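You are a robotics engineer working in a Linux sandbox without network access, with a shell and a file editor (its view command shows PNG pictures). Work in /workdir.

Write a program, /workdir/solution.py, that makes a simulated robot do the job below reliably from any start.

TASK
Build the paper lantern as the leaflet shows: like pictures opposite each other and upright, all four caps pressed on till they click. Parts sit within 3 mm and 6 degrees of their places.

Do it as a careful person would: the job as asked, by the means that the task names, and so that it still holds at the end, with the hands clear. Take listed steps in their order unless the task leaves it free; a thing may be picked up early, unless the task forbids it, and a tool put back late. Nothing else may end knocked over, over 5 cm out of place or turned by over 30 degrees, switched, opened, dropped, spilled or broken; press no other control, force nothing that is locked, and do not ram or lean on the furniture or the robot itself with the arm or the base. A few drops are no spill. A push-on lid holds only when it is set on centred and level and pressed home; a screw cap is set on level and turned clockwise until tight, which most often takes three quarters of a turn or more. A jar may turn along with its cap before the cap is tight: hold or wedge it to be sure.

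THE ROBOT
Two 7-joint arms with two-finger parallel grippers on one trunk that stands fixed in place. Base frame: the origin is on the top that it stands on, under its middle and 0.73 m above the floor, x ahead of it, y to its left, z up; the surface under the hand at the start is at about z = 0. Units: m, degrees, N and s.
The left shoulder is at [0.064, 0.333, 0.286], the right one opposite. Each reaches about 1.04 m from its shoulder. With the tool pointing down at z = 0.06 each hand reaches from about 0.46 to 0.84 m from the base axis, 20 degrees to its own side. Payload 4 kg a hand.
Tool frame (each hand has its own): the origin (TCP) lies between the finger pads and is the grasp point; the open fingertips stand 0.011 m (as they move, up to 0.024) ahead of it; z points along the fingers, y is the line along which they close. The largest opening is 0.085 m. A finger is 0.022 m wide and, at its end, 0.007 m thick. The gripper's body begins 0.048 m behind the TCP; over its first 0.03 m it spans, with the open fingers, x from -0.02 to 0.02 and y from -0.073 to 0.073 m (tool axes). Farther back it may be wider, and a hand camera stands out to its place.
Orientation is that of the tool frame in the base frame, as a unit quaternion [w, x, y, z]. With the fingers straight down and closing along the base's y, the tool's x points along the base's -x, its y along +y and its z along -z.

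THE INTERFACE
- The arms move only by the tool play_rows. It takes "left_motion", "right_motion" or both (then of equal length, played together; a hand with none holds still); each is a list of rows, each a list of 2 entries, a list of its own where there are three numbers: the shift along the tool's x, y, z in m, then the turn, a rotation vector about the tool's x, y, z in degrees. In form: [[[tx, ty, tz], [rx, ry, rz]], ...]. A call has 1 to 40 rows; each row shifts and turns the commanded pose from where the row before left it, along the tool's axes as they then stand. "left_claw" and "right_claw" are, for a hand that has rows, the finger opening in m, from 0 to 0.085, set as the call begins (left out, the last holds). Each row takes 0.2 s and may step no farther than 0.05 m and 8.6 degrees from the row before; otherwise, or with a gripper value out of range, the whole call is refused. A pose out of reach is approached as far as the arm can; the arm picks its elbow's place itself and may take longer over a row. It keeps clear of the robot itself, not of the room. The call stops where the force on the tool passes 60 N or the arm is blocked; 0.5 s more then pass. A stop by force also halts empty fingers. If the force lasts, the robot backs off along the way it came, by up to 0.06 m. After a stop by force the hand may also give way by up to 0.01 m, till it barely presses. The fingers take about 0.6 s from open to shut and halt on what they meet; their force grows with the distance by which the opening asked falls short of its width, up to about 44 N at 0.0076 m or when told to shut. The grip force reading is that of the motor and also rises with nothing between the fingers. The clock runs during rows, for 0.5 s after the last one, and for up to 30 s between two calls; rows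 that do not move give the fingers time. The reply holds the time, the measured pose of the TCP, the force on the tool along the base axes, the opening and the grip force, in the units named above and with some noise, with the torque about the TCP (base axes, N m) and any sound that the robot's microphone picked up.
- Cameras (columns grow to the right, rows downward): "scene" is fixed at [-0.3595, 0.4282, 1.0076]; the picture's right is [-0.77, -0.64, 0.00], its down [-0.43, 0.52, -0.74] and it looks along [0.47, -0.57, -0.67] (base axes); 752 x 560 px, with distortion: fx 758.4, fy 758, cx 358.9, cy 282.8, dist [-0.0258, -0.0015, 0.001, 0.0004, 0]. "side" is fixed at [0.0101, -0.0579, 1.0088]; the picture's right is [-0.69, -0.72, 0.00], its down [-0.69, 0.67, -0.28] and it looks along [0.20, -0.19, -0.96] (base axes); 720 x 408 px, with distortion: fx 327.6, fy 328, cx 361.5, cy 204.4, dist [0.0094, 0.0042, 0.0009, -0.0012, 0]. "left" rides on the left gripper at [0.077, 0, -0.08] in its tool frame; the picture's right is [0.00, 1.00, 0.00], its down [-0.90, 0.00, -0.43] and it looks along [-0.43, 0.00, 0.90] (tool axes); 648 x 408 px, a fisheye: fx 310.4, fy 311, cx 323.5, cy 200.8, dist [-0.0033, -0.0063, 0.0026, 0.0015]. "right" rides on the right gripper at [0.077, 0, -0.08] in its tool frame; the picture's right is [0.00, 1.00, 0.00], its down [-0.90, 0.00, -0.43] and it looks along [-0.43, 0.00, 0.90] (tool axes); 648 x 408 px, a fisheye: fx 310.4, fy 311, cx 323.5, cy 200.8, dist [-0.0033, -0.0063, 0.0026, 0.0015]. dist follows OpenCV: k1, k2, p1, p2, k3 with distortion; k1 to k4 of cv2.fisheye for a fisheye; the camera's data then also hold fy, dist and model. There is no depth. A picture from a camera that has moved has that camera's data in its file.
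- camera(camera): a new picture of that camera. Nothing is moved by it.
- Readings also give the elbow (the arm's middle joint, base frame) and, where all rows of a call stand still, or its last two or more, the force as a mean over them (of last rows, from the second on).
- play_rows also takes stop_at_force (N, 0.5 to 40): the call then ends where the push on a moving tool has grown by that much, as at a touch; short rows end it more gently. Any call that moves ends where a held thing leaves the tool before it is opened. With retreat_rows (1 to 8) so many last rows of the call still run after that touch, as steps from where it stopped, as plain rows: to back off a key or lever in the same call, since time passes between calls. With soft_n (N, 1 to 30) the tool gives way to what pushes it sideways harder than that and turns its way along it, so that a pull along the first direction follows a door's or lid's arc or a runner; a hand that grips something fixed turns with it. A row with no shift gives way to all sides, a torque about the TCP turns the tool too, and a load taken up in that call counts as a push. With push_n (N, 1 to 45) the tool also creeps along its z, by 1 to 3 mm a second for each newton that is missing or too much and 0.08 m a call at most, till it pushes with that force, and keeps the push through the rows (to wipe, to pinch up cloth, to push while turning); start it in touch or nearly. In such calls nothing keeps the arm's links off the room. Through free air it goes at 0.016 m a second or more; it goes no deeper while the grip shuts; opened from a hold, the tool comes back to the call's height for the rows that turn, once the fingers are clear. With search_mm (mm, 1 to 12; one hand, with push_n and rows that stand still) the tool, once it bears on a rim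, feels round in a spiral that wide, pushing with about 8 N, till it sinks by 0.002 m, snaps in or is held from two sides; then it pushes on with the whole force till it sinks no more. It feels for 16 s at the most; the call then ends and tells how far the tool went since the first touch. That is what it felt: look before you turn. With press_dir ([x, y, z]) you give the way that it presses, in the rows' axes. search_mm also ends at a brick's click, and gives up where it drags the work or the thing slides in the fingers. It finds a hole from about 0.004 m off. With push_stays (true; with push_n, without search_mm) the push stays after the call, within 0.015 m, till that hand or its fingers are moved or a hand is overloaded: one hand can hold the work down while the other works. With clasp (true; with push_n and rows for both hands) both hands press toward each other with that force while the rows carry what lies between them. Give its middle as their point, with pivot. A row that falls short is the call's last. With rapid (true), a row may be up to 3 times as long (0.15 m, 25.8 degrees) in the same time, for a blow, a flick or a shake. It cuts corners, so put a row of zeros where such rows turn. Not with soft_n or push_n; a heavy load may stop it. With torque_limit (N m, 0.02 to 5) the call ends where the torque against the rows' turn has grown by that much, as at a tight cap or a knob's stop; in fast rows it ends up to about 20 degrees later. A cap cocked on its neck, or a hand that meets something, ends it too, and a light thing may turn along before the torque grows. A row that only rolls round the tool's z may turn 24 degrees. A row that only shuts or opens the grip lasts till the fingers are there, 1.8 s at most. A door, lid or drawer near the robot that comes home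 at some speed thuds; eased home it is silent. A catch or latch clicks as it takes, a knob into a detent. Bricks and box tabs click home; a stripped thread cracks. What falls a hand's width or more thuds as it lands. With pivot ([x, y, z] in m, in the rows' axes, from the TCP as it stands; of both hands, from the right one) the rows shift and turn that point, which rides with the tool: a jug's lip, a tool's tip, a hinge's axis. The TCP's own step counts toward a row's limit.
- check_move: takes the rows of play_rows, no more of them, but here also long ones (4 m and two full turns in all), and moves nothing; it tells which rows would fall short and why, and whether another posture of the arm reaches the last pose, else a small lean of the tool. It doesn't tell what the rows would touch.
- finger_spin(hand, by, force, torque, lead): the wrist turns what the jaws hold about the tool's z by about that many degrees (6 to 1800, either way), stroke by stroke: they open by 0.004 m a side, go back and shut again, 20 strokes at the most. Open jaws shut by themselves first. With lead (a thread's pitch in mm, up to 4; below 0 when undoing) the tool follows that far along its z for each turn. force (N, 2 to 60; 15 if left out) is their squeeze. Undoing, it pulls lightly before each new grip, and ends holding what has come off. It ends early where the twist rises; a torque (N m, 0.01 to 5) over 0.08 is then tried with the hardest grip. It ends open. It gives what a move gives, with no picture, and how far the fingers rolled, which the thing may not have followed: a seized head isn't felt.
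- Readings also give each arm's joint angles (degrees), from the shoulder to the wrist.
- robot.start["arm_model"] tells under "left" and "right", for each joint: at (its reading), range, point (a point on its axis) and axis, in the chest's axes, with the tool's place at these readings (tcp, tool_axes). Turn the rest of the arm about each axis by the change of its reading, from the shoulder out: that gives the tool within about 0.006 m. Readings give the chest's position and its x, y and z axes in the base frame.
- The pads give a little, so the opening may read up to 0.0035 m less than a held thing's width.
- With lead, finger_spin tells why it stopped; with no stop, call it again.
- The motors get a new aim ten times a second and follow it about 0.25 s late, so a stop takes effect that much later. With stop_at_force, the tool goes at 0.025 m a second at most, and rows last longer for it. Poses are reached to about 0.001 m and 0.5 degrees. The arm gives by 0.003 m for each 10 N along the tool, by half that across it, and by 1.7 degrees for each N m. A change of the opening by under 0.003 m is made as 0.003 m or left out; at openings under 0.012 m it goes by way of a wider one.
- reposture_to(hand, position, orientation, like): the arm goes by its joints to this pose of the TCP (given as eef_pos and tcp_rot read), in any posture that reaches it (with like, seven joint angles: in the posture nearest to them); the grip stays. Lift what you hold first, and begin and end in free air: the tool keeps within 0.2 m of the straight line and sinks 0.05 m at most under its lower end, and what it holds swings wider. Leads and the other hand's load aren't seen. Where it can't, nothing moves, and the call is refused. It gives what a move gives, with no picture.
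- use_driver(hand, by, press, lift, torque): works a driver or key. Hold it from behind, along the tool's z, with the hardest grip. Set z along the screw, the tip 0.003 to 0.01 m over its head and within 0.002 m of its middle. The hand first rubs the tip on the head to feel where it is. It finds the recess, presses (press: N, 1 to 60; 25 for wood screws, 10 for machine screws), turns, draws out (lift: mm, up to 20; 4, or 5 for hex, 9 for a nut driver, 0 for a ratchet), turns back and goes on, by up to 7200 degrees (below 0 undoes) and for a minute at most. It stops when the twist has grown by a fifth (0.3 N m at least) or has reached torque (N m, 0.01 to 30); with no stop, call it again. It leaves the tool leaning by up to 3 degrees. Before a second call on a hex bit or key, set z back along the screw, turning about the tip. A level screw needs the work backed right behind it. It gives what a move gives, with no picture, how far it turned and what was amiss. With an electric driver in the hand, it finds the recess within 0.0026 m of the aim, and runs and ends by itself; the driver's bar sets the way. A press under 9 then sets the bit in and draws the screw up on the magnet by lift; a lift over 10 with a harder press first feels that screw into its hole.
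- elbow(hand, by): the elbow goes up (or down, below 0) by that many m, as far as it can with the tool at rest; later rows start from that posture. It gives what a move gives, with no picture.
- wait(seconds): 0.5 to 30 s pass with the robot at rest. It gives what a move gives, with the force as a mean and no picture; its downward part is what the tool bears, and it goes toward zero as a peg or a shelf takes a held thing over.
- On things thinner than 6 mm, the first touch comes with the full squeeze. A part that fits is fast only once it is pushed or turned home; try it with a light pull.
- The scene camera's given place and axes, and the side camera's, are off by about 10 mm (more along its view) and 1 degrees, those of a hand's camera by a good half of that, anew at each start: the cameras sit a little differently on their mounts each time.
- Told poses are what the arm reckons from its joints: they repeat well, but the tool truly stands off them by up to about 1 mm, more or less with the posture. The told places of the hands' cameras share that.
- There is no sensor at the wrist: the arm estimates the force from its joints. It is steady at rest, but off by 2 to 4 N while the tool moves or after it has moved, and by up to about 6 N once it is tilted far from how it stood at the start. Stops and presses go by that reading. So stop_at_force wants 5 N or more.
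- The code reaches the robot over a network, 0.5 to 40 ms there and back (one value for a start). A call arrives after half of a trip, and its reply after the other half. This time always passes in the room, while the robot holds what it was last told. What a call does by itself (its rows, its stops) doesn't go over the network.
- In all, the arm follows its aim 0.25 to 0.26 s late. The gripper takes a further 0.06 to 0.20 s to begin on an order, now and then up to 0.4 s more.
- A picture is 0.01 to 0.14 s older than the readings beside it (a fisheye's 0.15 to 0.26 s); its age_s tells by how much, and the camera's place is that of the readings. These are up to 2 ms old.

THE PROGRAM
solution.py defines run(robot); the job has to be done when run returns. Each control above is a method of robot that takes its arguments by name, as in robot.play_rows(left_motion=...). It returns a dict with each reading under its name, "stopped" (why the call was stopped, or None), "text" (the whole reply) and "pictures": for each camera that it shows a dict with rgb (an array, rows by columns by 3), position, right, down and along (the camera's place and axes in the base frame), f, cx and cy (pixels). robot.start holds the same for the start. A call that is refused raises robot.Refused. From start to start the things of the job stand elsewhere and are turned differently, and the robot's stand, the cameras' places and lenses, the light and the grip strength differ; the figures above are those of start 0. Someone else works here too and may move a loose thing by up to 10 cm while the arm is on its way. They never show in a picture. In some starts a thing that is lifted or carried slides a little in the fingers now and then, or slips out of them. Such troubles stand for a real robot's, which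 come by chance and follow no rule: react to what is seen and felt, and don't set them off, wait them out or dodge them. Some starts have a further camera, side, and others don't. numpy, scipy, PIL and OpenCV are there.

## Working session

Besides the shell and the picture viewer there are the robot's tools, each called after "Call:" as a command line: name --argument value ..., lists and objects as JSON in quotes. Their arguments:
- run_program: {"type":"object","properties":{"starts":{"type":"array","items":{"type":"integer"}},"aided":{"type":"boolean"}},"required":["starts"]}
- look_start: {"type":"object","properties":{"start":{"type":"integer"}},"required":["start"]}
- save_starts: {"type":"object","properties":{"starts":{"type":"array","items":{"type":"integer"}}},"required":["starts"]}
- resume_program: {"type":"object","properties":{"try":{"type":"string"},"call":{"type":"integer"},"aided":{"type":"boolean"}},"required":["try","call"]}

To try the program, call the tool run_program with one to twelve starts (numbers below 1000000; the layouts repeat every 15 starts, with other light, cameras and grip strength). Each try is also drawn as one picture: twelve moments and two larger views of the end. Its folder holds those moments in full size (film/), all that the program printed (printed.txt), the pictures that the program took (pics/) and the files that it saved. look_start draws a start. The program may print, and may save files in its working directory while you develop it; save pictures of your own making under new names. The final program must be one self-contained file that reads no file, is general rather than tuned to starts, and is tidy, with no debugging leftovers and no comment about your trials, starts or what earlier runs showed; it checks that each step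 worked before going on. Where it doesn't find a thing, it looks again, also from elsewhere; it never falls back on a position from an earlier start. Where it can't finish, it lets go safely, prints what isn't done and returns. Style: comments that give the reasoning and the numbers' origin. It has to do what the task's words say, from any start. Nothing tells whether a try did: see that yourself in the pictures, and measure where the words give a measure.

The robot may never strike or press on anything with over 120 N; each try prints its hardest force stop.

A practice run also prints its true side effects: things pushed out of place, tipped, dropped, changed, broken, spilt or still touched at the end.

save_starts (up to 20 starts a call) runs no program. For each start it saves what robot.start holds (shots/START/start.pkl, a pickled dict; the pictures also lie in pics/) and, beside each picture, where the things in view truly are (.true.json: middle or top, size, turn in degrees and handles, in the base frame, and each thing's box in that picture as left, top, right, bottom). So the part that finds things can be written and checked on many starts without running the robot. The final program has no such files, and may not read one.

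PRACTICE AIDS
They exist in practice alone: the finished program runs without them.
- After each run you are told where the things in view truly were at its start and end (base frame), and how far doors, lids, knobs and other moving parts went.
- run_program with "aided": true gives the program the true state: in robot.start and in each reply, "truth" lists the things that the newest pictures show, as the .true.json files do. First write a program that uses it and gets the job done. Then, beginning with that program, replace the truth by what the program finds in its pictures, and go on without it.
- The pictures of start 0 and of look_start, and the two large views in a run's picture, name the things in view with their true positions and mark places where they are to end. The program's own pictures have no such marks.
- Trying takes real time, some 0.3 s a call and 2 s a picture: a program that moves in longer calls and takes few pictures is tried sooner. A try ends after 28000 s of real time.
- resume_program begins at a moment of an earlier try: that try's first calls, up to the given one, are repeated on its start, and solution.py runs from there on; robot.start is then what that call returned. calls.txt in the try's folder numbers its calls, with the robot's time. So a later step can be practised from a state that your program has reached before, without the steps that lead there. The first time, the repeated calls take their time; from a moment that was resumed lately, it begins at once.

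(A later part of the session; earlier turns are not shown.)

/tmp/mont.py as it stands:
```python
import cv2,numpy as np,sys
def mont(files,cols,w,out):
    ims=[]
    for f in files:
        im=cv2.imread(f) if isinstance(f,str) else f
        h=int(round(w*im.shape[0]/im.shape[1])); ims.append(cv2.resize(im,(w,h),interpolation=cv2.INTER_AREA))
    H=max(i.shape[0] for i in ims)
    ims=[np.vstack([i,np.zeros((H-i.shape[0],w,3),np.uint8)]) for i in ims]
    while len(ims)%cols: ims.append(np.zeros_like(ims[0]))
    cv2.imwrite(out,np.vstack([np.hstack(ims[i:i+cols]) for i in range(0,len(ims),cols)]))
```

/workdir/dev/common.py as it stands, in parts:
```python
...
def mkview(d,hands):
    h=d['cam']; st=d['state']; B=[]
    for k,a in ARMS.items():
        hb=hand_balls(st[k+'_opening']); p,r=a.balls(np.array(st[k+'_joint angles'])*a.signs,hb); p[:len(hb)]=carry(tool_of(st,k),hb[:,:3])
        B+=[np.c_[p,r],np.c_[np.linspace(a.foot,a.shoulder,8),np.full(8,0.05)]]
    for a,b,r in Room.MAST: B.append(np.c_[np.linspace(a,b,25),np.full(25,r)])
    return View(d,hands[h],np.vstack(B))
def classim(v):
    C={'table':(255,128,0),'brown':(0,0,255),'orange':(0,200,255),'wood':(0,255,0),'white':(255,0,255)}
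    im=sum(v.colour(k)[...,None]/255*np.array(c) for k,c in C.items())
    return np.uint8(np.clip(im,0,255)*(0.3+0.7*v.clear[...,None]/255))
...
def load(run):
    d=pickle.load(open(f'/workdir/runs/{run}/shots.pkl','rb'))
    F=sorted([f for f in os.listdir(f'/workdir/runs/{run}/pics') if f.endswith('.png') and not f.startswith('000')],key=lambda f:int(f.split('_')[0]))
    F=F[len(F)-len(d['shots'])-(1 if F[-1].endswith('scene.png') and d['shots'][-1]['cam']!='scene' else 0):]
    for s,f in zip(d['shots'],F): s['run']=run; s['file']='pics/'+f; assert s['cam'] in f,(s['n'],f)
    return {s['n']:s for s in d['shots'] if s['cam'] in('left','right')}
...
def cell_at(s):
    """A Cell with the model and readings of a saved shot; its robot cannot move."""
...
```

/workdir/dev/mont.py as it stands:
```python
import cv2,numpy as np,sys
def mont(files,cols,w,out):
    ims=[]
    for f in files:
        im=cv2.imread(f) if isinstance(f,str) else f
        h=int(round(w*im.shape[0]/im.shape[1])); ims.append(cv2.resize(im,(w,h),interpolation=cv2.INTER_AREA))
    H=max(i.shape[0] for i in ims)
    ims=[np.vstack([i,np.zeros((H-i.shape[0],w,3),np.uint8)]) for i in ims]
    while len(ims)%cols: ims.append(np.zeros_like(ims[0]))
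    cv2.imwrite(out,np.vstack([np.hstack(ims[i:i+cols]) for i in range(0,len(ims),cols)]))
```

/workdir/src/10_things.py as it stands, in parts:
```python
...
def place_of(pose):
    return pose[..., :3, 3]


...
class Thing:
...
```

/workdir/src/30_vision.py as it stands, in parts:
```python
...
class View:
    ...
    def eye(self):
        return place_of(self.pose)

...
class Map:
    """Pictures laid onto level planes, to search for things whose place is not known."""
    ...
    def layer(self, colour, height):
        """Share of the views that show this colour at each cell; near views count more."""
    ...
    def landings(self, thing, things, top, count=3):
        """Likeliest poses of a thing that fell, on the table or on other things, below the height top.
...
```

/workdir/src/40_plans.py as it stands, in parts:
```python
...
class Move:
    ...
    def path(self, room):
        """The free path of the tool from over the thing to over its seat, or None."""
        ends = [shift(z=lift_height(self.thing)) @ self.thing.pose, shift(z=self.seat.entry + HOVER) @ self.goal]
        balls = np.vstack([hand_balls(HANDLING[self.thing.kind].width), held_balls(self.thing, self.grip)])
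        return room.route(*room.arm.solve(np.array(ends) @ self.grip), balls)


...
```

Call:
run_program --starts '[31,34,37,40,32,35]' --aided true

```text
start 31: the program ran to its end; ended at 963 s after 755 calls; force stops 0; side effects: none; picture: runs/020_start31/film.png
truly, at the start (base frame, m): lantern base middle [0.276, -0.162, 0.013], turned -162.0 degrees; battery candle middle [0.104, -0.151, 0.036], turned -104.0 degrees; grooved post middle [0.331, -0.324, 0.095], turned -106.0 degrees; grooved post middle [0.317, -0.372, 0.095], turned -16.0 degrees; grooved post middle [0.303, -0.42, 0.095], turned -106.0 degrees; grooved post middle [0.289, -0.468, 0.095], turned 164.0 degrees; toadstool panel middle [0.206, 0.139, 0.071], turned -90.0 degrees; fir panel middle [0.251, 0.139, 0.071], turned -90.0 degrees; toadstool panel middle [0.341, 0.139, 0.071], turned -90.0 degrees; fir panel middle [0.296, 0.139, 0.071], turned -90.0 degrees; crown frame middle [0.094, -0.49, 0.006], turned 14.0 degrees; post cap middle [0.126, -0.009, 0.011], turned -177.0 degrees; post cap middle [0.099, 0.167, 0.011], turned 59.0 degrees; post cap middle [0.09, 0.031, 0.011], turned -101.0 degrees; post cap middle [0.049, -0.189, 0.011], turned -118.0 degrees; paper lantern leaflet middle [0.515, -0.074, 0.133], turned -86.0 degrees
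truly, at the end (base frame, m): lantern base middle [0.276, -0.162, 0.013], turned -162.0 degrees; battery candle middle [0.276, -0.163, 0.052], turned -85.0 degrees; grooved post middle [0.314, -0.09, 0.097], turned -162.0 degrees; grooved post middle [0.239, -0.235, 0.097], turned 17.0 degrees; grooved post middle [0.203, -0.125, 0.097], turned -72.0 degrees; grooved post middle [0.349, -0.2, 0.097], turned 106.0 degrees; toadstool panel middle [0.258, -0.108, 0.091], turned -162.0 degrees; fir panel middle [0.332, -0.145, 0.091], turned -72.0 degrees; toadstool panel middle [0.294, -0.217, 0.091], turned -162.0 degrees; fir panel middle [0.221, -0.179, 0.091], turned -72.0 degrees; crown frame middle [0.276, -0.163, 0.163], turned 108.0 degrees; post cap middle [0.349, -0.2, 0.182], turned -158.0 degrees; post cap middle [0.314, -0.09, 0.18], turned 16.0 degrees; post cap middle [0.203, -0.125, 0.18], turned -142.0 degrees; post cap middle [0.239, -0.235, 0.182], turned -102.0 degrees

start 34: the program ran to its end; ended at 1006 s after 770 calls; force stops 0; side effects: none; picture: runs/020_start34/film.png
truly, at the start (base frame, m): lantern base middle [0.105, -0.169, 0.013], turned -96.0 degrees; battery candle middle [-0.049, -0.154, 0.036], turned 4.0 degrees; grooved post middle [0.178, -0.407, 0.095], turned -61.0 degrees; grooved post middle [0.202, -0.451, 0.095], turned 29.0 degrees; grooved post middle [0.226, -0.495, 0.095], turned -61.0 degrees; grooved post middle [0.25, -0.538, 0.095], turned -151.0 degrees; toadstool panel middle [0.098, 0.025, 0.071], turned -92.0 degrees; fir panel middle [0.143, 0.023, 0.071], turned -92.0 degrees; toadstool panel middle [0.233, 0.02, 0.071], turned -92.0 degrees; fir panel middle [0.188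, 0.022, 0.071], turned -92.0 degrees; crown frame middle [0.032, -0.529, 0.006], turned 106.0 degrees; post cap middle [-0.027, -0.314, 0.011], turned -84.0 degrees; post cap middle [0.26, -0.26, 0.011], turned 152.0 degrees; post cap middle [0.247, -0.12, 0.011], turned 151.0 degrees; post cap middle [-0.108, -0.333, 0.011], turned -5.0 degrees; paper lantern leaflet middle [0.407, -0.204, 0.133], turned -90.0 degrees
truly, at the end (base frame, m): lantern base middle [0.105, -0.169, 0.013], turned -96.0 degrees; battery candle middle [0.105, -0.17, 0.052], turned 29.0 degrees; grooved post middle [0.041, -0.22, 0.097], turned -6.0 degrees; grooved post middle [0.169, -0.117, 0.097], turned 173.0 degrees; grooved post middle [0.156, -0.233, 0.097], turned 84.0 degrees; grooved post middle [0.053, -0.105, 0.097], turned -96.0 degrees; toadstool panel middle [0.047, -0.163, 0.091], turned -96.0 degrees; fir panel middle [0.11, -0.111, 0.091], turned 174.0 degrees; toadstool panel middle [0.163, -0.174, 0.091], turned -96.0 degrees; fir panel middle [0.099, -0.227, 0.091], turned 174.0 degrees; crown frame middle [0.105, -0.168, 0.163], turned -96.0 degrees; post cap middle [0.041, -0.22, 0.18], turned -60.0 degrees; post cap middle [0.156, -0.233, 0.18], turned 145.0 degrees; post cap middle [0.169, -0.117, 0.18], turned 143.0 degrees; post cap middle [0.053, -0.105, 0.18], turned -40.0 degrees

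start 37: the program ran to its end; ended at 1075 s after 822 calls; force stops 0; side effects: none; picture: runs/020_start37/film.png
truly, at the start (base frame, m): lantern base middle [0.194, 0.023, 0.013], turned -86.0 degrees; battery candle middle [0.1, 0.238, 0.036], turned 103.0 degrees; grooved post middle [0.273, -0.106, 0.095], turned -104.0 degrees; grooved post middle [0.262, -0.154, 0.095], turned -14.0 degrees; grooved post middle [0.25, -0.203, 0.095], turned -104.0 degrees; grooved post middle [0.238, -0.251, 0.095], turned 166.0 degrees; toadstool panel middle [0.211, 0.319, 0.071], turned -98.0 degrees; fir panel middle [0.256, 0.313, 0.071], turned -98.0 degrees; toadstool panel middle [0.345, 0.3, 0.071], turned -98.0 degrees; fir panel middle [0.3, 0.306, 0.071], turned -98.0 degrees; crown frame middle [0.062, -0.174, 0.006], turned -9.0 degrees; post cap middle [0.313, -0.04, 0.011], turned -19.0 degrees; post cap middle [0.302, 0.195, 0.011], turned -24.0 degrees; post cap middle [0.251, 0.175, 0.011], turned -55.0 degrees; post cap middle [0.356, -0.234, 0.011], turned 75.0 degrees; paper lantern leaflet middle [0.501, -0.015, 0.133], turned -89.0 degrees
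truly, at the end (base frame, m): lantern base middle [0.194, 0.023, 0.013], turned -86.0 degrees; grooved post middle [0.133, 0.077, 0.097], turned -86.0 degrees; grooved post middle [0.14, -0.038, 0.097], turned 4.0 degrees; grooved post middle [0.248, 0.085, 0.097], turned -177.0 degrees; grooved post middle [0.255, -0.031, 0.097], turned 92.0 degrees; toadstool panel middle [0.197, -0.034, 0.091], turned -176.0 degrees; fir panel middle [0.252, 0.027, 0.091], turned -86.0 degrees; toadstool panel middle [0.19, 0.081, 0.091], turned -176.0 degrees; fir panel middle [0.136, 0.019, 0.091], turned -86.0 degrees; crown frame middle [0.194, 0.023, 0.163], turned 4.0 degrees; post cap middle [0.248, 0.085, 0.18], turned -16.0 degrees; post cap middle [0.14, -0.038, 0.18], turned -20.0 degrees; post cap middle [0.133, 0.077, 0.18], turned -45.0 degrees; post cap middle [0.255, -0.031, 0.18], turned 78.0 degrees

start 40: the program ran to its end; ended at 1049 s after 788 calls; force stops 0; side effects: none; picture: runs/020_start40/film.png
truly, at the start (base frame, m): lantern base middle [0.221, -0.105, 0.013], turned -5.0 degrees; battery candle middle [0.09, -0.098, 0.036], turned 118.0 degrees; grooved post middle [0.354, -0.318, 0.095], turned -97.0 degrees; grooved post middle [0.348, -0.368, 0.095], turned -7.0 degrees; grooved post middle [0.343, -0.418, 0.095], turned -97.0 degrees; grooved post middle [0.337, -0.467, 0.095], turned 173.0 degrees; toadstool panel middle [0.156, 0.078, 0.071], turned -72.0 degrees; fir panel middle [0.199, 0.093, 0.071], turned -72.0 degrees; toadstool panel middle [0.284, 0.121, 0.071], turned -72.0 degrees; fir panel middle [0.242, 0.107, 0.071], turned -72.0 degrees; crown frame middle [0.189, -0.524, 0.006], turned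 26.0 degrees; post cap middle [0.069, -0.155, 0.011], turned 77.0 degrees; post cap middle [-0.004, -0.251, 0.011], turned -174.0 degrees; post cap middle [-0.017, -0.349, 0.011], turned 29.0 degrees; post cap middle [0.258, -0.308, 0.011], turned 138.0 degrees; paper lantern leaflet middle [0.516, -0.106, 0.133], turned -96.0 degrees
truly, at the end (base frame, m): lantern base middle [0.221, -0.105, 0.013], turned -5.0 degrees; battery candle middle [0.221, -0.104, 0.052], turned 144.0 degrees; grooved post middle [0.168, -0.042, 0.097], turned -95.0 degrees; grooved post middle [0.274, -0.167, 0.097], turned 85.0 degrees; grooved post middle [0.158, -0.158, 0.097], turned -4.0 degrees; grooved post middle [0.284, -0.052, 0.097], turned 175.0 degrees; toadstool panel middle [0.278, -0.11, 0.091], turned -95.0 degrees; fir panel middle [0.225, -0.047, 0.091], turned -5.0 degrees; toadstool panel middle [0.162, -0.1, 0.091], turned -95.0 degrees; fir panel middle [0.216, -0.162, 0.091], turned 175.0 degrees; crown frame middle [0.221, -0.104, 0.163], turned 85.0 degrees; post cap middle [0.284, -0.052, 0.18], turned 103.0 degrees; post cap middle [0.158, -0.158, 0.18], turned 120.0 degrees; post cap middle [0.274, -0.168, 0.18], turned -156.0 degrees; post cap middle [0.167, -0.042, 0.18], turned 134.0 degrees

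start 32: the program ran to its end; ended at 580 s after 435 calls; force stops 0; side effects: none; picture: runs/020_start32/film.png
truly, at the start (base frame, m): lantern base middle [0.348, 0.228, 0.013], turned 96.0 degrees; battery candle middle [0.283, 0.047, 0.036], turned 121.0 degrees; grooved post middle [0.385, 0.414, 0.095], turned 47.0 degrees; grooved post middle [0.419, 0.451, 0.095], turned 137.0 degrees; grooved post middle [0.453, 0.488, 0.095], turned 47.0 degrees; grooved post middle [0.487, 0.524, 0.095], turned -43.0 degrees; toadstool panel middle [0.211, 0.09, 0.071], turned 53.0 degrees; fir panel middle [0.175, 0.117, 0.071], turned 53.0 degrees; toadstool panel middle [0.104, 0.172, 0.071], turned 53.0 degrees; fir panel middle [0.14, 0.145, 0.071], turned 53.0 degrees; crown frame middle [0.712, 0.42, 0.006], turned -63.0 degrees; post cap middle [0.566, 0.173, 0.011], turned 19.0 degrees; post cap middle [0.456, 0.119, 0.011], turned 53.0 degrees; post cap middle [0.443, 0.371, 0.011], turned -121.0 degrees; post cap middle [0.632, 0.243, 0.011], turned -62.0 degrees; paper lantern leaflet middle [0.262, 0.535, 0.133], turned 37.0 degrees
truly, at the end (base frame, m): lantern base middle [0.348, 0.228, 0.013], turned 96.0 degrees; battery candle middle [0.349, 0.228, 0.052], turned 128.0 degrees; grooved post middle [0.412, 0.176, 0.097], turned 96.0 degrees; grooved post middle [0.4, 0.291, 0.097], turned -174.0 degrees; grooved post middle [0.297, 0.164, 0.097], turned 6.0 degrees; grooved post middle [0.591, 0.374, 0.01], turned 31.0 degrees; toadstool panel middle [0.211, 0.09, 0.071], turned 53.0 degrees; fir panel middle [0.175, 0.117, 0.071], turned 53.0 degrees; toadstool panel middle [0.104, 0.172, 0.071], turned 53.0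 degrees; fir panel middle [0.14, 0.145, 0.071], turned 53.0 degrees; crown frame middle [0.712, 0.42, 0.006], turned -63.0 degrees; post cap middle [0.566, 0.173, 0.011], turned 19.0 degrees; post cap middle [0.456, 0.119, 0.011], turned 53.0 degrees; post cap middle [0.443, 0.371, 0.011], turned -121.0 degrees; post cap middle [0.632, 0.243, 0.011], turned -62.0 degrees; paper lantern leaflet middle [0.262, 0.535, 0.133], turned 37.0 degrees

start 35: the program ran to its end; ended at 882 s after 729 calls; force stops 0; side effects: none; picture: runs/020_start35/film.png
truly, at the start (base frame, m): lantern base middle [0.403, 0.237, 0.013], turned -160.0 degrees; battery candle middle [0.371, -0.004, 0.036], turned -135.0 degrees; grooved post middle [0.453, 0.424, 0.095], turned 49.0 degrees; grooved post middle [0.487, 0.462, 0.095], turned 139.0 degrees; grooved post middle [0.52, 0.499, 0.095], turned 49.0 degrees; grooved post middle [0.553, 0.537, 0.095], turned -41.0 degrees; toadstool panel middle [0.242, 0.024, 0.071], turned 64.0 degrees; fir panel middle [0.201, 0.044, 0.071], turned 64.0 degrees; toadstool panel middle [0.12, 0.083, 0.071], turned 64.0 degrees; fir panel middle [0.16, 0.063, 0.071], turned 64.0 degrees; crown frame middle [0.689, 0.441, 0.006], turned -24.0 degrees; post cap middle [0.221, 0.211, 0.011], turned -88.0 degrees; post cap middle [0.452, 0.093, 0.011], turned 66.0 degrees; post cap middle [0.507, 0.322, 0.011], turned -109.0 degrees; post cap middle [0.468, 0.043, 0.011], turned -26.0 degrees; paper lantern leaflet middle [0.259, 0.551, 0.133], turned 36.0 degrees
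truly, at the end (base frame, m): lantern base middle [0.403, 0.237, 0.013], turned -160.0 degrees; battery candle middle [0.403, 0.238, 0.052], turned -115.0 degrees; grooved post middle [0.477, 0.202, 0.097], turned 110.0 degrees; grooved post middle [0.438, 0.311, 0.097], turned -160.0 degrees; grooved post middle [0.368, 0.162, 0.097], turned 20.0 degrees; grooved post middle [0.33, 0.272, 0.097], turned -70.0 degrees; toadstool panel middle [0.384, 0.291, 0.091], turned -160.0 degrees; fir panel middle [0.458, 0.257, 0.091], turned 110.0 degrees; toadstool panel middle [0.422, 0.182, 0.091], turned 20.0 degrees; fir panel middle [0.35, 0.217, 0.091], turned 109.0 degrees; crown frame middle [0.403, 0.237, 0.163], turned -70.0 degrees; post cap middle [0.368, 0.162, 0.18], turned -98.0 degrees; post cap middle [0.438, 0.311, 0.18], turned 85.0 degrees; post cap middle [0.33, 0.272, 0.18], turned -120.0 degrees; post cap middle [0.477, 0.202, 0.18], turned -5.0 degrees; paper lantern leaflet middle [0.259, 0.551, 0.133], turned 36.0 degrees
```

```bash
cd /workdir; python dev/judge.py 020 170; grep -v "^END" runs/020_start32/printed.txt | grep -A70 "left the tool\|slipped" | cut -c1-170 | head -80
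```

```text
== 020_start31 OK ['real time 556 s, cpu 87 s']
    Going on after this: the panel does not sit right
    The lantern is built.
== 020_start32 BAD 10 [('grooved post', [0.591, 0.374, 0.01], 31.0, 90.0), ('toadstool panel', [0.211, 0.09, 0.071], 53.0, 2.0)] ['real time 357 s, cpu 77 s']
      [182] t=263.7 play_rows stopped in row 7 (left hand): the held thing left the tool;  [] [0.5701, 0.3847, 0.1914] F [0.0, -0.6, -0.6] 0.0 33.5
    Going on after this: the post slipped out of the left hand
    A post is nowhere to be seen.
    Cannot finish: a part is missing
    Not done: put in 1 post, put in 2 toadstool panel, put in 2 fir panel, put in 1 crown, put in 4 cap
== 020_start34 OK ['real time 584 s, cpu 94 s']
    Going on after this: the panel does not sit right
    The lantern is built.
== 020_start35 OK ['real time 504 s, cpu 77 s']
    The lantern is built.
== 020_start37 OK ['real time 584 s, cpu 93 s']
    Going on after this: the panel slipped out of the right hand
    The lantern is built.
== 020_start40 OK ['real time 594 s, cpu 102 s']
    The lantern is built.
  [182] t=263.7 play_rows stopped in row 7 (left hand): the held thing left the tool;  [] [0.5701, 0.3847, 0.1914] F [0.0, -0.6, -0.6] 0.0 33.5
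Going on after this: the post slipped out of the left hand
    [196] best_fit post rack(4) 0.85 by [0.6 0.8 0. ] 0.1 
    [196] best_fit crown(1) 0.89 by [-0.8 -0.2  0. ] 0.0 err [-0.6  0.2  0.1] 0.2 t0 
    [196] best_fit cap(1) 0.78 by [-0.7 -0.3  0. ] 0.0 err [-0.7 -0.2  0. ] -0.1 t0 
    [196] best_fit cap(1) 0.77 by [-0.6 -0.5  0. ] 0.0 err [-0.2 -0.6  0. ] 0.1 t0 
    [196] best_fit cap(1) 0.81 by [-0.9 -0.8  0. ] 0.0 err [ 0.4 -1.1  0. ] 0.0 t0 
    [196] best_fit post(1) 0.80 by [-0.1 -0.2  0. ] 0.1 err [-0.8  0.4 -0.5] -0.0 t0 
    [196] best_fit post(1) 0.93 by [-0.1  0.2  0. ] 0.3 err [-0.6  0.2 -0.5] 0.1 t0 
    [196] best_fit post(1) 0.86 by [-0.1  0.2  0. ] 0.3 err [-0.6 -0.1 -0.5] 0.2 t0 
    [196] best_fit post(1) 0.06 by [ 128.7 -148.   -54.5] 179.6 err [ 108.6 -137.    74.5] -118.2 t90 
    [196] best_fit post(1) 0.07 by [ 1.   4.2 -0. ] 180.0 err [ 109.6 -132.9   74.5] -117.9 t90 
    [196] best_fit post(1) 0.27 by [-117.3 -105.8  -42.2] 58.5 err [  -7.6 -238.6   32.3] -126.4 t90 
    [196] best_fit post(1) 0.29 by [-0.8 -5.4 -0.4] 178.9 err [  -8.4 -244.1   31.9] -125.4 t90 
    [196] best_fit post(1) 0.06 by [131.9   0.4  42.6] 132.3 err [ 123.5 -243.7   74.5] 3.6 t90 
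    [196] best_fit post(1) 0.07 by [ 5.8  0.7 -0. ] 180.0 err [ 129.3 -242.9   74.5] 3.9 t90 
    [211] best_fit post(1) 0.00 by [  0.3  -0.9 -31.9] 31.4 err [  -8.1 -245.     0. ] -125.3 t90 
    [211] best_fit post(1) 0.00 by [-0.6  8.5 -0. ] 178.8 err [  -8.7 -236.5    0. ] -126.6 t90 
    [245] best_fit post(1) 0.09 by [  37.2 -278.7  -54.5] 12.6 err [  17.1 -267.7   74.5] -81.6 t90 
    [245] best_fit post(1) 0.10 by [-0.7  4.3  0. ] 180.0 err [  16.4 -263.3   74.5] -81.4 t90 
    [245] best_fit post(1) 0.03 by [-233.9 -553.6   -0. ] 162.2 err [-217.6 -817.    74.5] 116.4 t90 
    [245] best_fit post(1) 0.02 by [-2.7  1.3  0. ] 180.0 err [-220.3 -815.6   74.5] 116.5 t90 
    [245] best_fit post(1) 0.12 by [346.3 665.6   0. ] 6.1 err [ 128.7 -151.4   74.5] 122.5 t90 
    [245] best_fit post(1) 0.14 by [ 3.7 -2.1  0. ] 180.0 err [ 132.5 -153.4   74.5] 122.4 t90 
    [280] best_fit post(1) 0.02 by [-140.5 -829.2  -54.5] 179.9 err [-160.5 -818.2   74.5] 114.0 t90 
    [280] best_fit post(1) 0.03 by [0.9 0.8 0. ] 180.0 err [-159.6 -817.4   74.5] 113.9 t90 
    [280] best_fit post(1) 0.02 by [118.1 132.2  -0. ] 180.0 err [ -41.5 -685.3   74.5] -173.1 t90 
    [280] best_fit post(1) 0.03 by [-2.3  1.   0. ] 180.0 err [ -43.8 -684.3   74.5] -173.1 t90 
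    [280] best_fit post(1) 0.02 by [75.1 90.4 -0. ] 180.0 err [  31.3 -593.8   74.5] -45.1 t90 
    [280] best_fit post(1) 0.03 by [-0.5 -1.2  0. ] 180.0 err [  30.7 -595.    74.5] -44.8 t90 
    [324] best_fit post(1) 0.02 by [-139.4 -830.3  -54.5] 99.2 err [-159.5 -819.3   74.5] 5.0 t90 
    [324] best_fit post(1) 0.01 by [ 0.4  1.7 -0. ] 180.0 err [-159.1 -817.6   74.5] 4.7 t90 
    [324] best_fit post(1) 0.01 by [ 64.2 105.    0. ] 180.0 err [ -95.2 -714.3   74.5] -108.1 t90 
    [324] best_fit post(1) 0.01 by [-3.8  2.4 -0. ] 180.0 err [ -99.  -711.9   74.5] -108.2 t90 
    [324] best_fit post(1) 0.01 by [  38.3 -147.9   -0. ] 180.0 err [ -56.9 -862.2   74.5] -113.1 t90 
    [324] best_fit post(1) 0.01 by [ 1.1 -0.9  0. ] 180.0 err [ -55.8 -863.1   74.5] -113.1 t90 
A post is nowhere to be seen.
MOVE [324] t=451 left post [0.384 0.415 0.01 ] cost 5 lean 0/0 cpu 0.2
    [329] fetch post rack(4) 0.89 by [ 0.2 -0.2  0. ] 0.1 
    [329] fetch post(1) 0.91 by [0.  0.1 0. ] 0.1 err [-0.7  0.4 -0.5] -0.1 t0 
    [343] look_at_held post(1) 0.91 by [ 0.1  0.  -0. ] 0.2 err [-0.8  0.1  0.1] -0.1 t0 
    [347] look_at_held post(1) 0.82 by [-0.1 -0.1  0.2] 0.1 err [-0.2  0.4  0.7] 0.1 t0 
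    [347] look_at_held base(2) 0.82 by [-0.6 -0.1 -0. ] 0.0 err [ 0.3 -0.3  0.1] -0.0 t0 
    [360] best_fit base(3) 0.84 by [0.  0.2 0. ] 0.1 err [ 0.3 -0.1  0.1] 0.0 t0 
    [360] best_fit post(1) 0.92 by [0. 0. 0.] 0.0 err [ 0.1  0.3 -0.5] 0.0 t0 
MOVE [360] t=502 left post [0.419 0.451 0.01 ] cost 4 lean 0/0 cpu 0.1
    [364] fetch post rack(3) 0.83 by [-0.3 -0.2  0. ] 0.1 
    [364] fetch post(1) 0.91 by [ 0.  0. -0.] 0.1 err [-0.8 -0.2 -0.5] 0.2 t0 
    [379] look_at_held post(1) 0.79 by [ 0.  -0.2  0.4] 0.1 err [-0.4  0.   0.5] 0.2 t0 
    [383] look_at_held post(1) 0.92 by [ 0.1 -0.1 -0. ] 0.2 err [ 0.2 -0.4  0.5] 0.5 t0 
    [383] look_at_held base(3) 0.85 by [-0.2 -0.8  0. ] 0.0 err [ 0.1 -0.8  0.1] 0.1 t0 
    [396] best_fit base(4) 0.88 by [0.3 0.2 0. ] 0.0 err [ 0.4 -0.6  0.1] 0.0 t0 
    [396] best_fit post(1) 0.90 by [0. 0. 0.] 0.0 err [-0.   0.1 -0.5] 0.0 t0 
MOVE [396] t=533 left post [0.452 0.487 0.01 ] cost 2 lean 0/0 cpu 0.2
    [400] fetch post rack(2) 0.85 by [-0.5 -0.5  0. ] 0.1 
    [400] fetch post(1) 0.78 by [ 0.   0.1 -0. ] 0.1 err [-0.3 -0.  -0.5] 0.2 t0 
    [415] look_at_held post(1) 0.77 by [-0.1 -0.1  0.1] 0.0 err [ 0.4 -0.1  0. ] 0.2 t0 
    [419] look_at_held post(1) 0.79 by [ 0.1 -0.   0.3] 0.1 err [ 0.5 -0.1 -0.4] 0.1 t0 
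    [419] look_at_held base(4) 0.83 by [0.  0.3 0. ] 0.1 err [ 0.4 -0.3  0.1] 0.1 t0 
  [421] t=557.8 play_rows stopped in row 6 (left hand): the force on the tool changed  [] [0.2967, 0.1633, 0.1486] F [-1.0, -1.5, -0.5] 0.02 44.2
    [429] best_fit base(5) 0.87 by [-0.2  0.1  0. ] 0.0 err [ 0.3 -0.2  0.1] 0.1 t0 
    [429] best_fit post(1) 0.89 by [ 0.  0. -0.] 0.0 err [-0.2 -0.1 -0.5] 0.1 t0 
Cannot finish: a part is missing
Not done: put in 1 post, put in 2 toadstool panel, put in 2 fir panel, put in 1 crown, put in 4 cap
real time 357 s, cpu 77 s
                                                                                                                                                                          
```

```bash
cd /workdir; cat > /tmp/l1.py <<'E'
import sys; sys.path.insert(0,'/workdir/dev')
from common import *
run=sys.argv[1]; S=load(run); print([(n,s['tag'].split('/')[-1]) for n,s in S.items() if 170<n<250])
ns=list(map(int,sys.argv[2:]))
c=cell_at(S[ns[-1]]); H={h.side:h for h in c.hands}; views=[]
for n in ns:
    d=dict(S[n]); d['rgb']=cv2.imread(f"/workdir/runs/{run}/{d['file']}")[:,:,::-1].copy(); views.append(mkview(d,H))
th=Thing('post',np.eye(4)); masked=[o for o in c.things if o.pale==th.pale or o.kind=='leaflet']
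M=Map(views,masked,(0.57,0.385),0.3)
sh=tuple(s for s in th.shades if s!='hole')
L=[cv2.cvtColor(np.uint8(M.layer(sh,h)*255),cv2.COLOR_GRAY2BGR) for h in (0.002,0.01,0.018,0.05,0.1,0.15)]
top=np.hstack([v.rgb[:,:,::-1] for v in views[:3]]); bot=cv2.resize(np.hstack(L),(top.shape[1],324))
cv2.imwrite('/tmp/v.png',np.vstack([top,np.hstack([classim(v) for v in views[:3]]),bot]))
t=time.time(); print([ (place_of(p).round(3),p[:3,2].round(2)) for p in M.landings(th,c.things,0.22)],time.time()-t)
E
OPENBLAS_NUM_THREADS=1 python /tmp/l1.py 020_start32 188 192 196
```

```text
[(180, 'look_at_held'), (188, 'view_of'), (192, 'view_of'), (196, 'view_of'), (200, 'view_of'), (204, 'view_of'), (211, 'view_of'), (215, 'sweep'), (219, 'sweep'), (223, 'sweep'), (227, 'sweep'), (232, 'sweep'), (237, 'sweep'), (241, 'sweep'), (245, 'sweep')]
[(array([0.672, 0.252, 0.159]), array([ 0.34, -0.09, -0.94])), (array([0.605, 0.175, 0.056]), array([-0.  , -0.96, -0.29])), (array([0.864, 0.367, 0.011]), array([1.  , 0.02, 0.01]))] 1.7642438411712646
```

View /tmp/v.png

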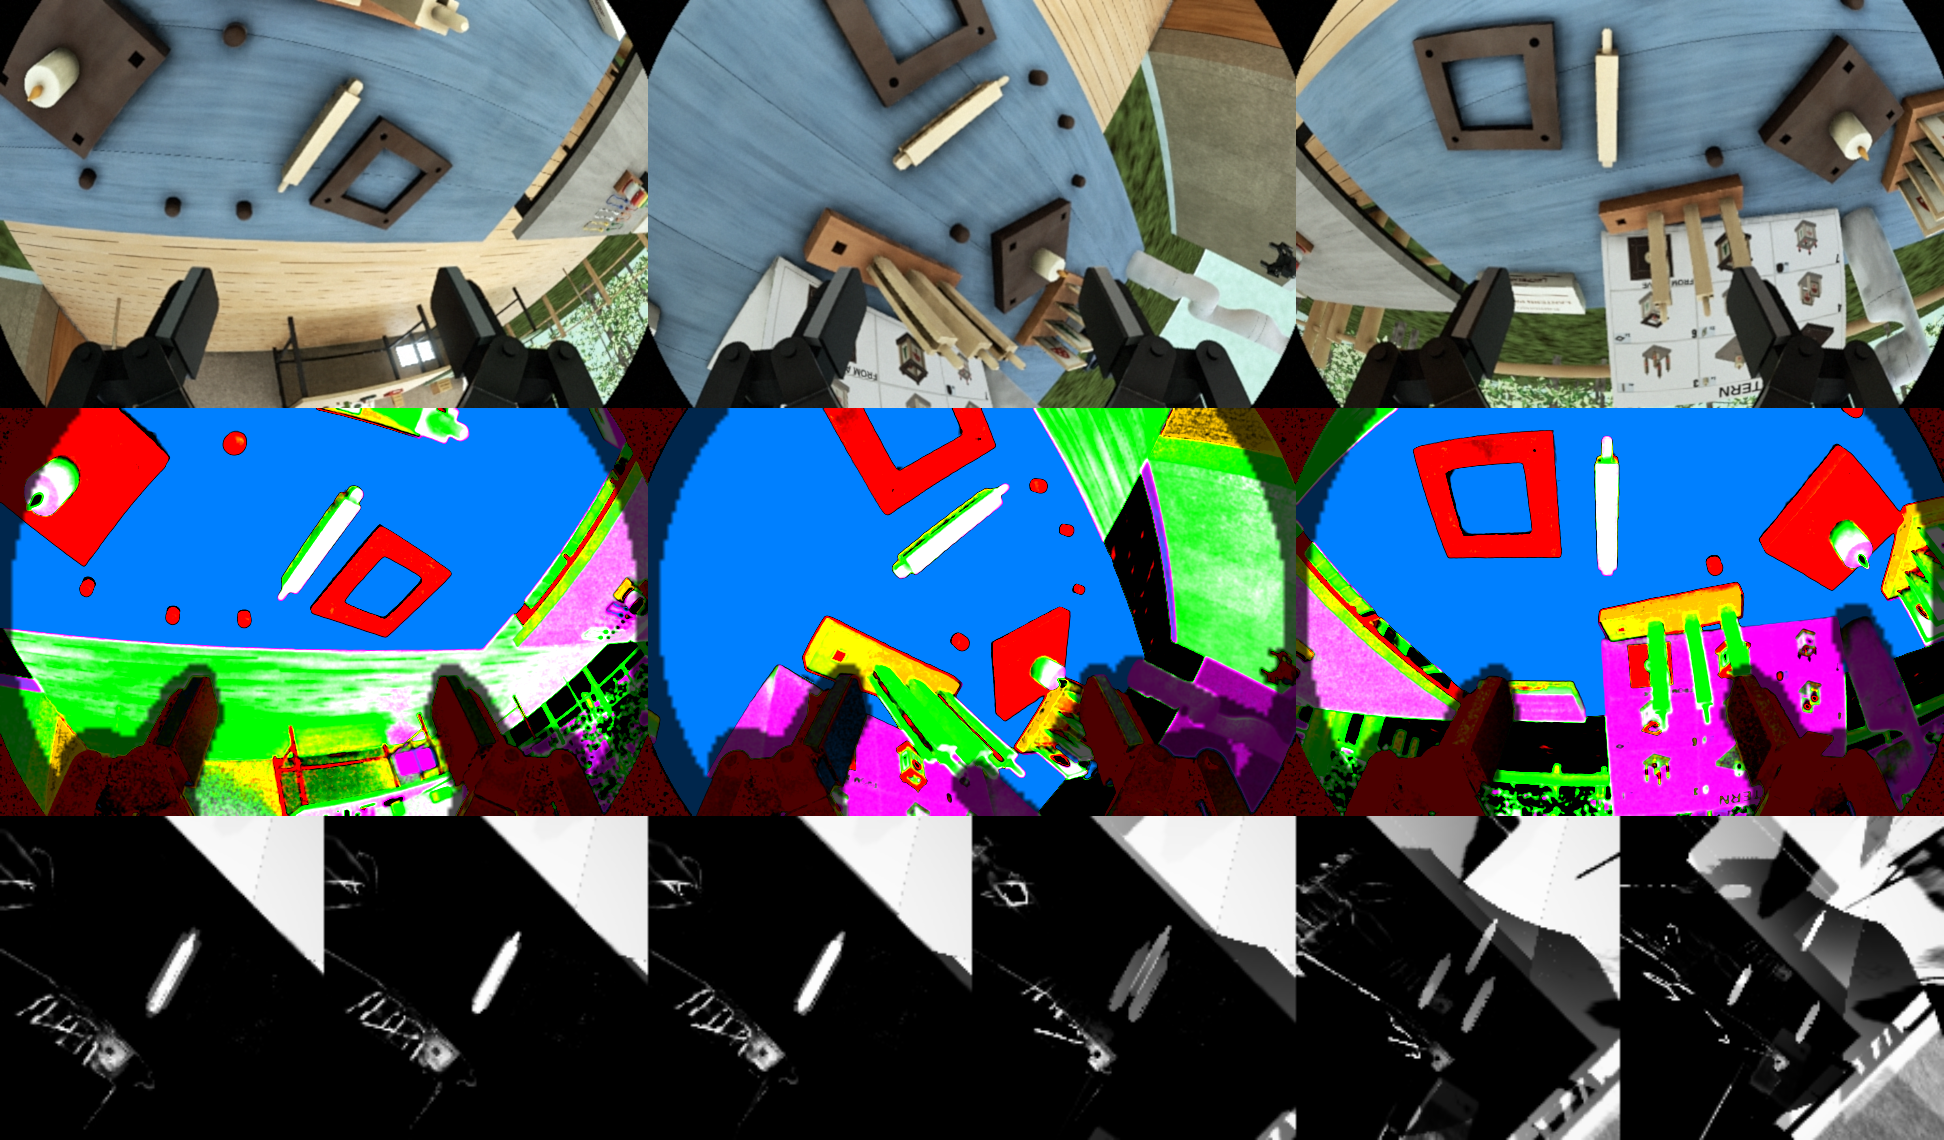

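```bash
cd /workdir; grep -B4 -A22 "slipped" runs/020_start37/printed.txt | cut -c1-150; n=$(grep -B3 "slipped" runs/020_start37/printed.txt | grep -o "\[[0-9]*\]" | tail -1 | tr -d '[]'); awk -v n=$n '$1>=n && $1<n+24' runs/020_start37/log.txt | cut -c1-200 | grep -v "steady_look" | head -22; for r in 31 34; do grep -B3 -A7 "does not sit" runs/020_start$r/printed.txt | cut -c1-150 | grep "panel(1)"; done
```

```text
    [410] best_fit panel(1) 0.94 by [-0.3  1.   2.3] 0.5 err [-0.5 -0.4  2.3] 0.1 t0 toadstool
MOVE [410] t=559 right panel [0.302 0.305 0.006] cost 2 lean 0/0 cpu 0.5
    [418] fetch panel rack(3) 0.64 by [-0.  -1.5  0. ] 0.4 err [-3.1 -0.6  0. ] 0.6 t0 
    [418] fetch panel(1) 0.99 by [0.2 0.5 0. ] 0.1 err [ 0.3 -1.6 -0. ] 0.5 t0 fir
Going on after this: the panel slipped out of the right hand
    [447] best_fit panel rack(2) 0.50 by [-0.5  0.9  0. ] 0.4 err [-3.6  0.4  0. ] 0.2 t0 
    [447] best_fit cap(1) 0.50 by [-0.6 -0.1  0. ] 0.0 err [-0.8 -0.1  0. ] -0.2 t0 
    [447] best_fit cap(1) 0.89 by [-0.5 -0.2  0. ] 0.0 err [-0.7 -0.4  0. ] -0.1 t0 
    [447] best_fit panel(1) 0.87 by [ 0.6  0.9 -0. ] 0.1 err [ 0.1  0.3 -0. ] 0.1 t0 fir
    [447] best_fit panel(1) 0.95 by [ -0.3  -0.5 -39.8] 0.6 err [-0.1 -0.1  0.5] 0.1 t0 fir
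    [447] best_fit panel(1) 0.00 by [-177.  -147.4  -19.5] 90.1 err [-65.1  74.5 -39. ] -41.6 t0 toadstool
    [447] best_fit panel(1) 0.00 by [417.4 106.3   0. ] 180.0 err [240.3 -41.2 -19. ] 37.5 t0 fir
    [447] best_fit panel(1) 0.34 by [  95.3 -133.6   89.6] 103.9 err [ 335.6 -174.7   70.6] 35.9 t0 fir
    [463] best_fit panel(1) 0.95 by [ 0.1 -0.2  0.2] 0.1 err [-0.1 -0.2  0.7] 0.3 t0 fir
MOVE [463] t=642 right panel [0.303 0.304 0.007] cost 1 lean 1/0 cpu 0.5
    [471] fetch panel rack(3) 0.71 by [-0.1 -0.4  0. ] 0.3 err [-3.7  0.   0. ] 0.5 t0 
    [471] fetch panel(1) 0.99 by [0.3 0.1 0. ] 0.1 err [ 0.1 -0.4  0.7] 0.6 t0 fir
    [486] look_at_held panel(1) 0.99 by [-0.1  0.2 -0.1] 0.4 err [-0.4 -0.4  1.2] 0.4 t1 fir
    [490] look_at_held panel(1) 0.96 by [ 0.2  0.1 -0.1] 0.2 err [ 0.5 -0.9 -0.5] 0.5 t0 fir
    [490] look_at_held base(8) 0.87 by [ 1.1 -0.1  0. ] 0.3 err [ 0.4 -0.4  0.1] -0.3 t0 
  [495] t=686.2 play_rows stopped in row 30 (right hand): the force on the tool change [] [0.1362, 0.0179, 0.1512] F [0.1, 0.9, 1.3] 0.0052 36.1
    [506] best_fit base(9) 0.80 by [-0.3  0.   0. ] 0.1 err [ 0.1 -0.4  0.1] -0.2 t0 
    [506] best_fit panel(1) 0.86 by [0. 0. 0.] 0.0 err [ 0.2  0.8 -0. ] -0.2 t0 fir
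MOVE [506] t=699 right panel [0.258 0.312 0.006] cost 1 lean 0/0 cpu 0.3
    [510] fetch panel rack(2) 0.56 by [ 0.6 -0.3  0. ] 0.1 err [-3.1  0.7  0. ] 0.4 t0 
    [510] fetch panel(1) 0.99 by [-0.1 -0.6  0. ] 0.0 err [ 0.4 -1.1 -0. ] 0.3 t0 fir
    [525] look_at_held panel(1) 0.88 by [ 0.3  0.2 -0.1] 0.4 err [-0.9 -1.4 -0.3] -0.1 t0 fir
421 580.0 r command<straight<settle 2 [-0.6  1.4 15. ]  -> [0.3015, 0.3041, 0.1899] lean 0.5 yaw 81.6 F [-0.5, 0.0, -0.3] op 0.0272 0.0 q [62, 63, -36, 28, 32, 93, 4] 
422 580.7 r command<straight<settle 1 [ 0.4  0.4 -0.2]  -> [0.3019, 0.3053, 0.1903] lean 0.2 yaw 81.6 F [-1.2, 0.4, -1.0] op 0.0272 0.1 q [62, 63, -36, 28, 32, 93, 4] 
423 581.4 r command<straight<settle 1 [-0.8  0.2  0.2]  -> [0.3026, 0.304, 0.1913] lean 0.2 yaw 81.6 F [-0.9, 0.3, -0.8] op 0.0272 0.1 q [62, 63, -36, 29, 32, 93, 4] 
424 582.1 r command<straight<settle 1 [ 0.4 -0.7  1.2]  -> [0.3014, 0.3048, 0.1891] lean 0.3 yaw 81.6 F [0.3, 0.8, 0.3] op 0.0272 0.2 q [62, 63, -36, 28, 32, 93, 4] 
425 585.0 r command<feel<fetch 12 [-0.1  0.6 59. ]  -> [0.3017, 0.3043, 0.13] lean 0.1 yaw 81.6 F [-1.5, 0.7, 0.8] op 0.0272 0.2 q [60, 64, -35, 38, 32, 84, 1] 
426 585.7 r command<straight<settle 1 [ 0.2  0.4 -0.1]  -> [0.3025, 0.3045, 0.1309] lean 0.2 yaw 81.6 F [-0.9, 0.4, 0.0] op 0.0272 0.0 q [60, 64, -35, 37, 32, 84, 1] 
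427 586.9 r command<straight<settle 1 [-0.1 -0.3  0.8]  -> [0.3021, 0.3047, 0.1299] lean 0.2 yaw 81.6 F [-0.1, 0.3, -0.2] op 0.0272 0.0 q [60, 65, -35, 36, 31, 84, 1] 
428 588.6 r command<grasp<fetch 4 [0. 0. 0.] 0.0 -> [0.3022, 0.3047, 0.13] lean 0.2 yaw 81.6 F [0.0, 0.5, -0.2] op 0.0052 36.6 q [60, 65, -35, 36, 31, 84, 1] 
429 589.7 r command<straight<fetch 3 [ -0.1   0.  -40. ]  -> [0.3021, 0.3047, 0.1703] lean 0.2 yaw 81.6 F [0.5, -0.1, -0.3] op 0.0 29.1 q [61, 64, -35, 31, 31, 90, 3] 
430 590.8 r command<set_fingers<recover 2 [0. 0. 0.] 0.019 -> [0.3021, 0.3047, 0.1701] lean 0.2 yaw 81.6 F [0.4, 0.2, 0.0] op 0.0187 0.1 q [61, 64, -35, 31, 31, 90, 3] 
431 592.3 r command<straight<recover 5 [ -0.  -0. -60.]  -> [0.3018, 0.3045, 0.2299] lean 0.2 yaw 81.6 F [0.6, 0.5, -1.3] op 0.0187 0.1 q [65, 64, -34, 18, 30, 101, 7] 
433 595.1 r command<travel<rise 11 [-325.2  -71.7 -219.6]  -> [0.183, -0.0059, 0.4499] lean 0.1 yaw 81.5 F [-0.8, -0.2, -0.2] op 0.0187 0.2 q [30, 9, -48, 74, 7, 100, 5] 
434 598.1 r command<reposture<park<go<aim_at 0   -> [0.4061, -0.3477, 0.4499] lean 0.3 yaw 3.2 F [-0.5, -0.1, -1.2] op 0.0187 0.1 q [-4, 5, -1, 75, 0, 100, 6] 
435 601.9 r command<reposture<park<go<aim_at 0   -> [0.1492, -0.6644, 0.4499] lean 0.3 yaw -75.0 F [0.0, 0.4, -1.5] op 0.0187 0.1 q [-72, 5, 4, 75, -1, 100, 1] 
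437 609.1 l command<travel<go 33 [288.1 220.5 138.7] 0.085 -> [0.2627, 0.2803, 0.267] lean 11.9 yaw 179.6 F [-0.2, 0.4, 2.1] op 0.0851 0.0 q [-6, -19, -23, 129, 2, 60, 163] 
441 616.9 l command<travel<go 32 [  6.6 -69.6  -2.9] 0.085 -> [0.347, 0.3816, 0.2508] lean 24.1 yaw 59.8 F [-0.8, -1.9, 1.4] op 0.0851 0.0 q [-34, 16, -12, 104, -11, 80, -34] 
    [431] best_fit panel(1) 0.85 by [ 0.3  0.1 -3.7] 0.3 err [ 0.5 -0.4 -3.7] -0.1 t0 fir
    [443] best_fit panel(1) 0.94 by [-0.1  0.2  4.8] 0.3 err [ 0.1 -0.4  1. ] -0.0 t0 fir
    [406] best_fit panel(1) 0.90 by [ 1.1 -0.8  4.4] 0.7 err [ 0.1 -0.7  4.4] -0.2 t0 toadstool
    [418] best_fit panel(1) 0.78 by [-0.4  0.7 -3.7] 0.7 err [-0.7 -0.   0.7] -0.0 t0 toadstool
    [418] best_fit panel(1) 0.95 by [-0.  0.  0.] 0.0 err [-0.9 -0.4 -0. ] -0.0 t0 fir
    [418] best_fit panel(1) 0.93 by [ 0.1  0.2 -0. ] 0.2 err [-0.9  0.5 -0. ] 0.1 t0 fir
```

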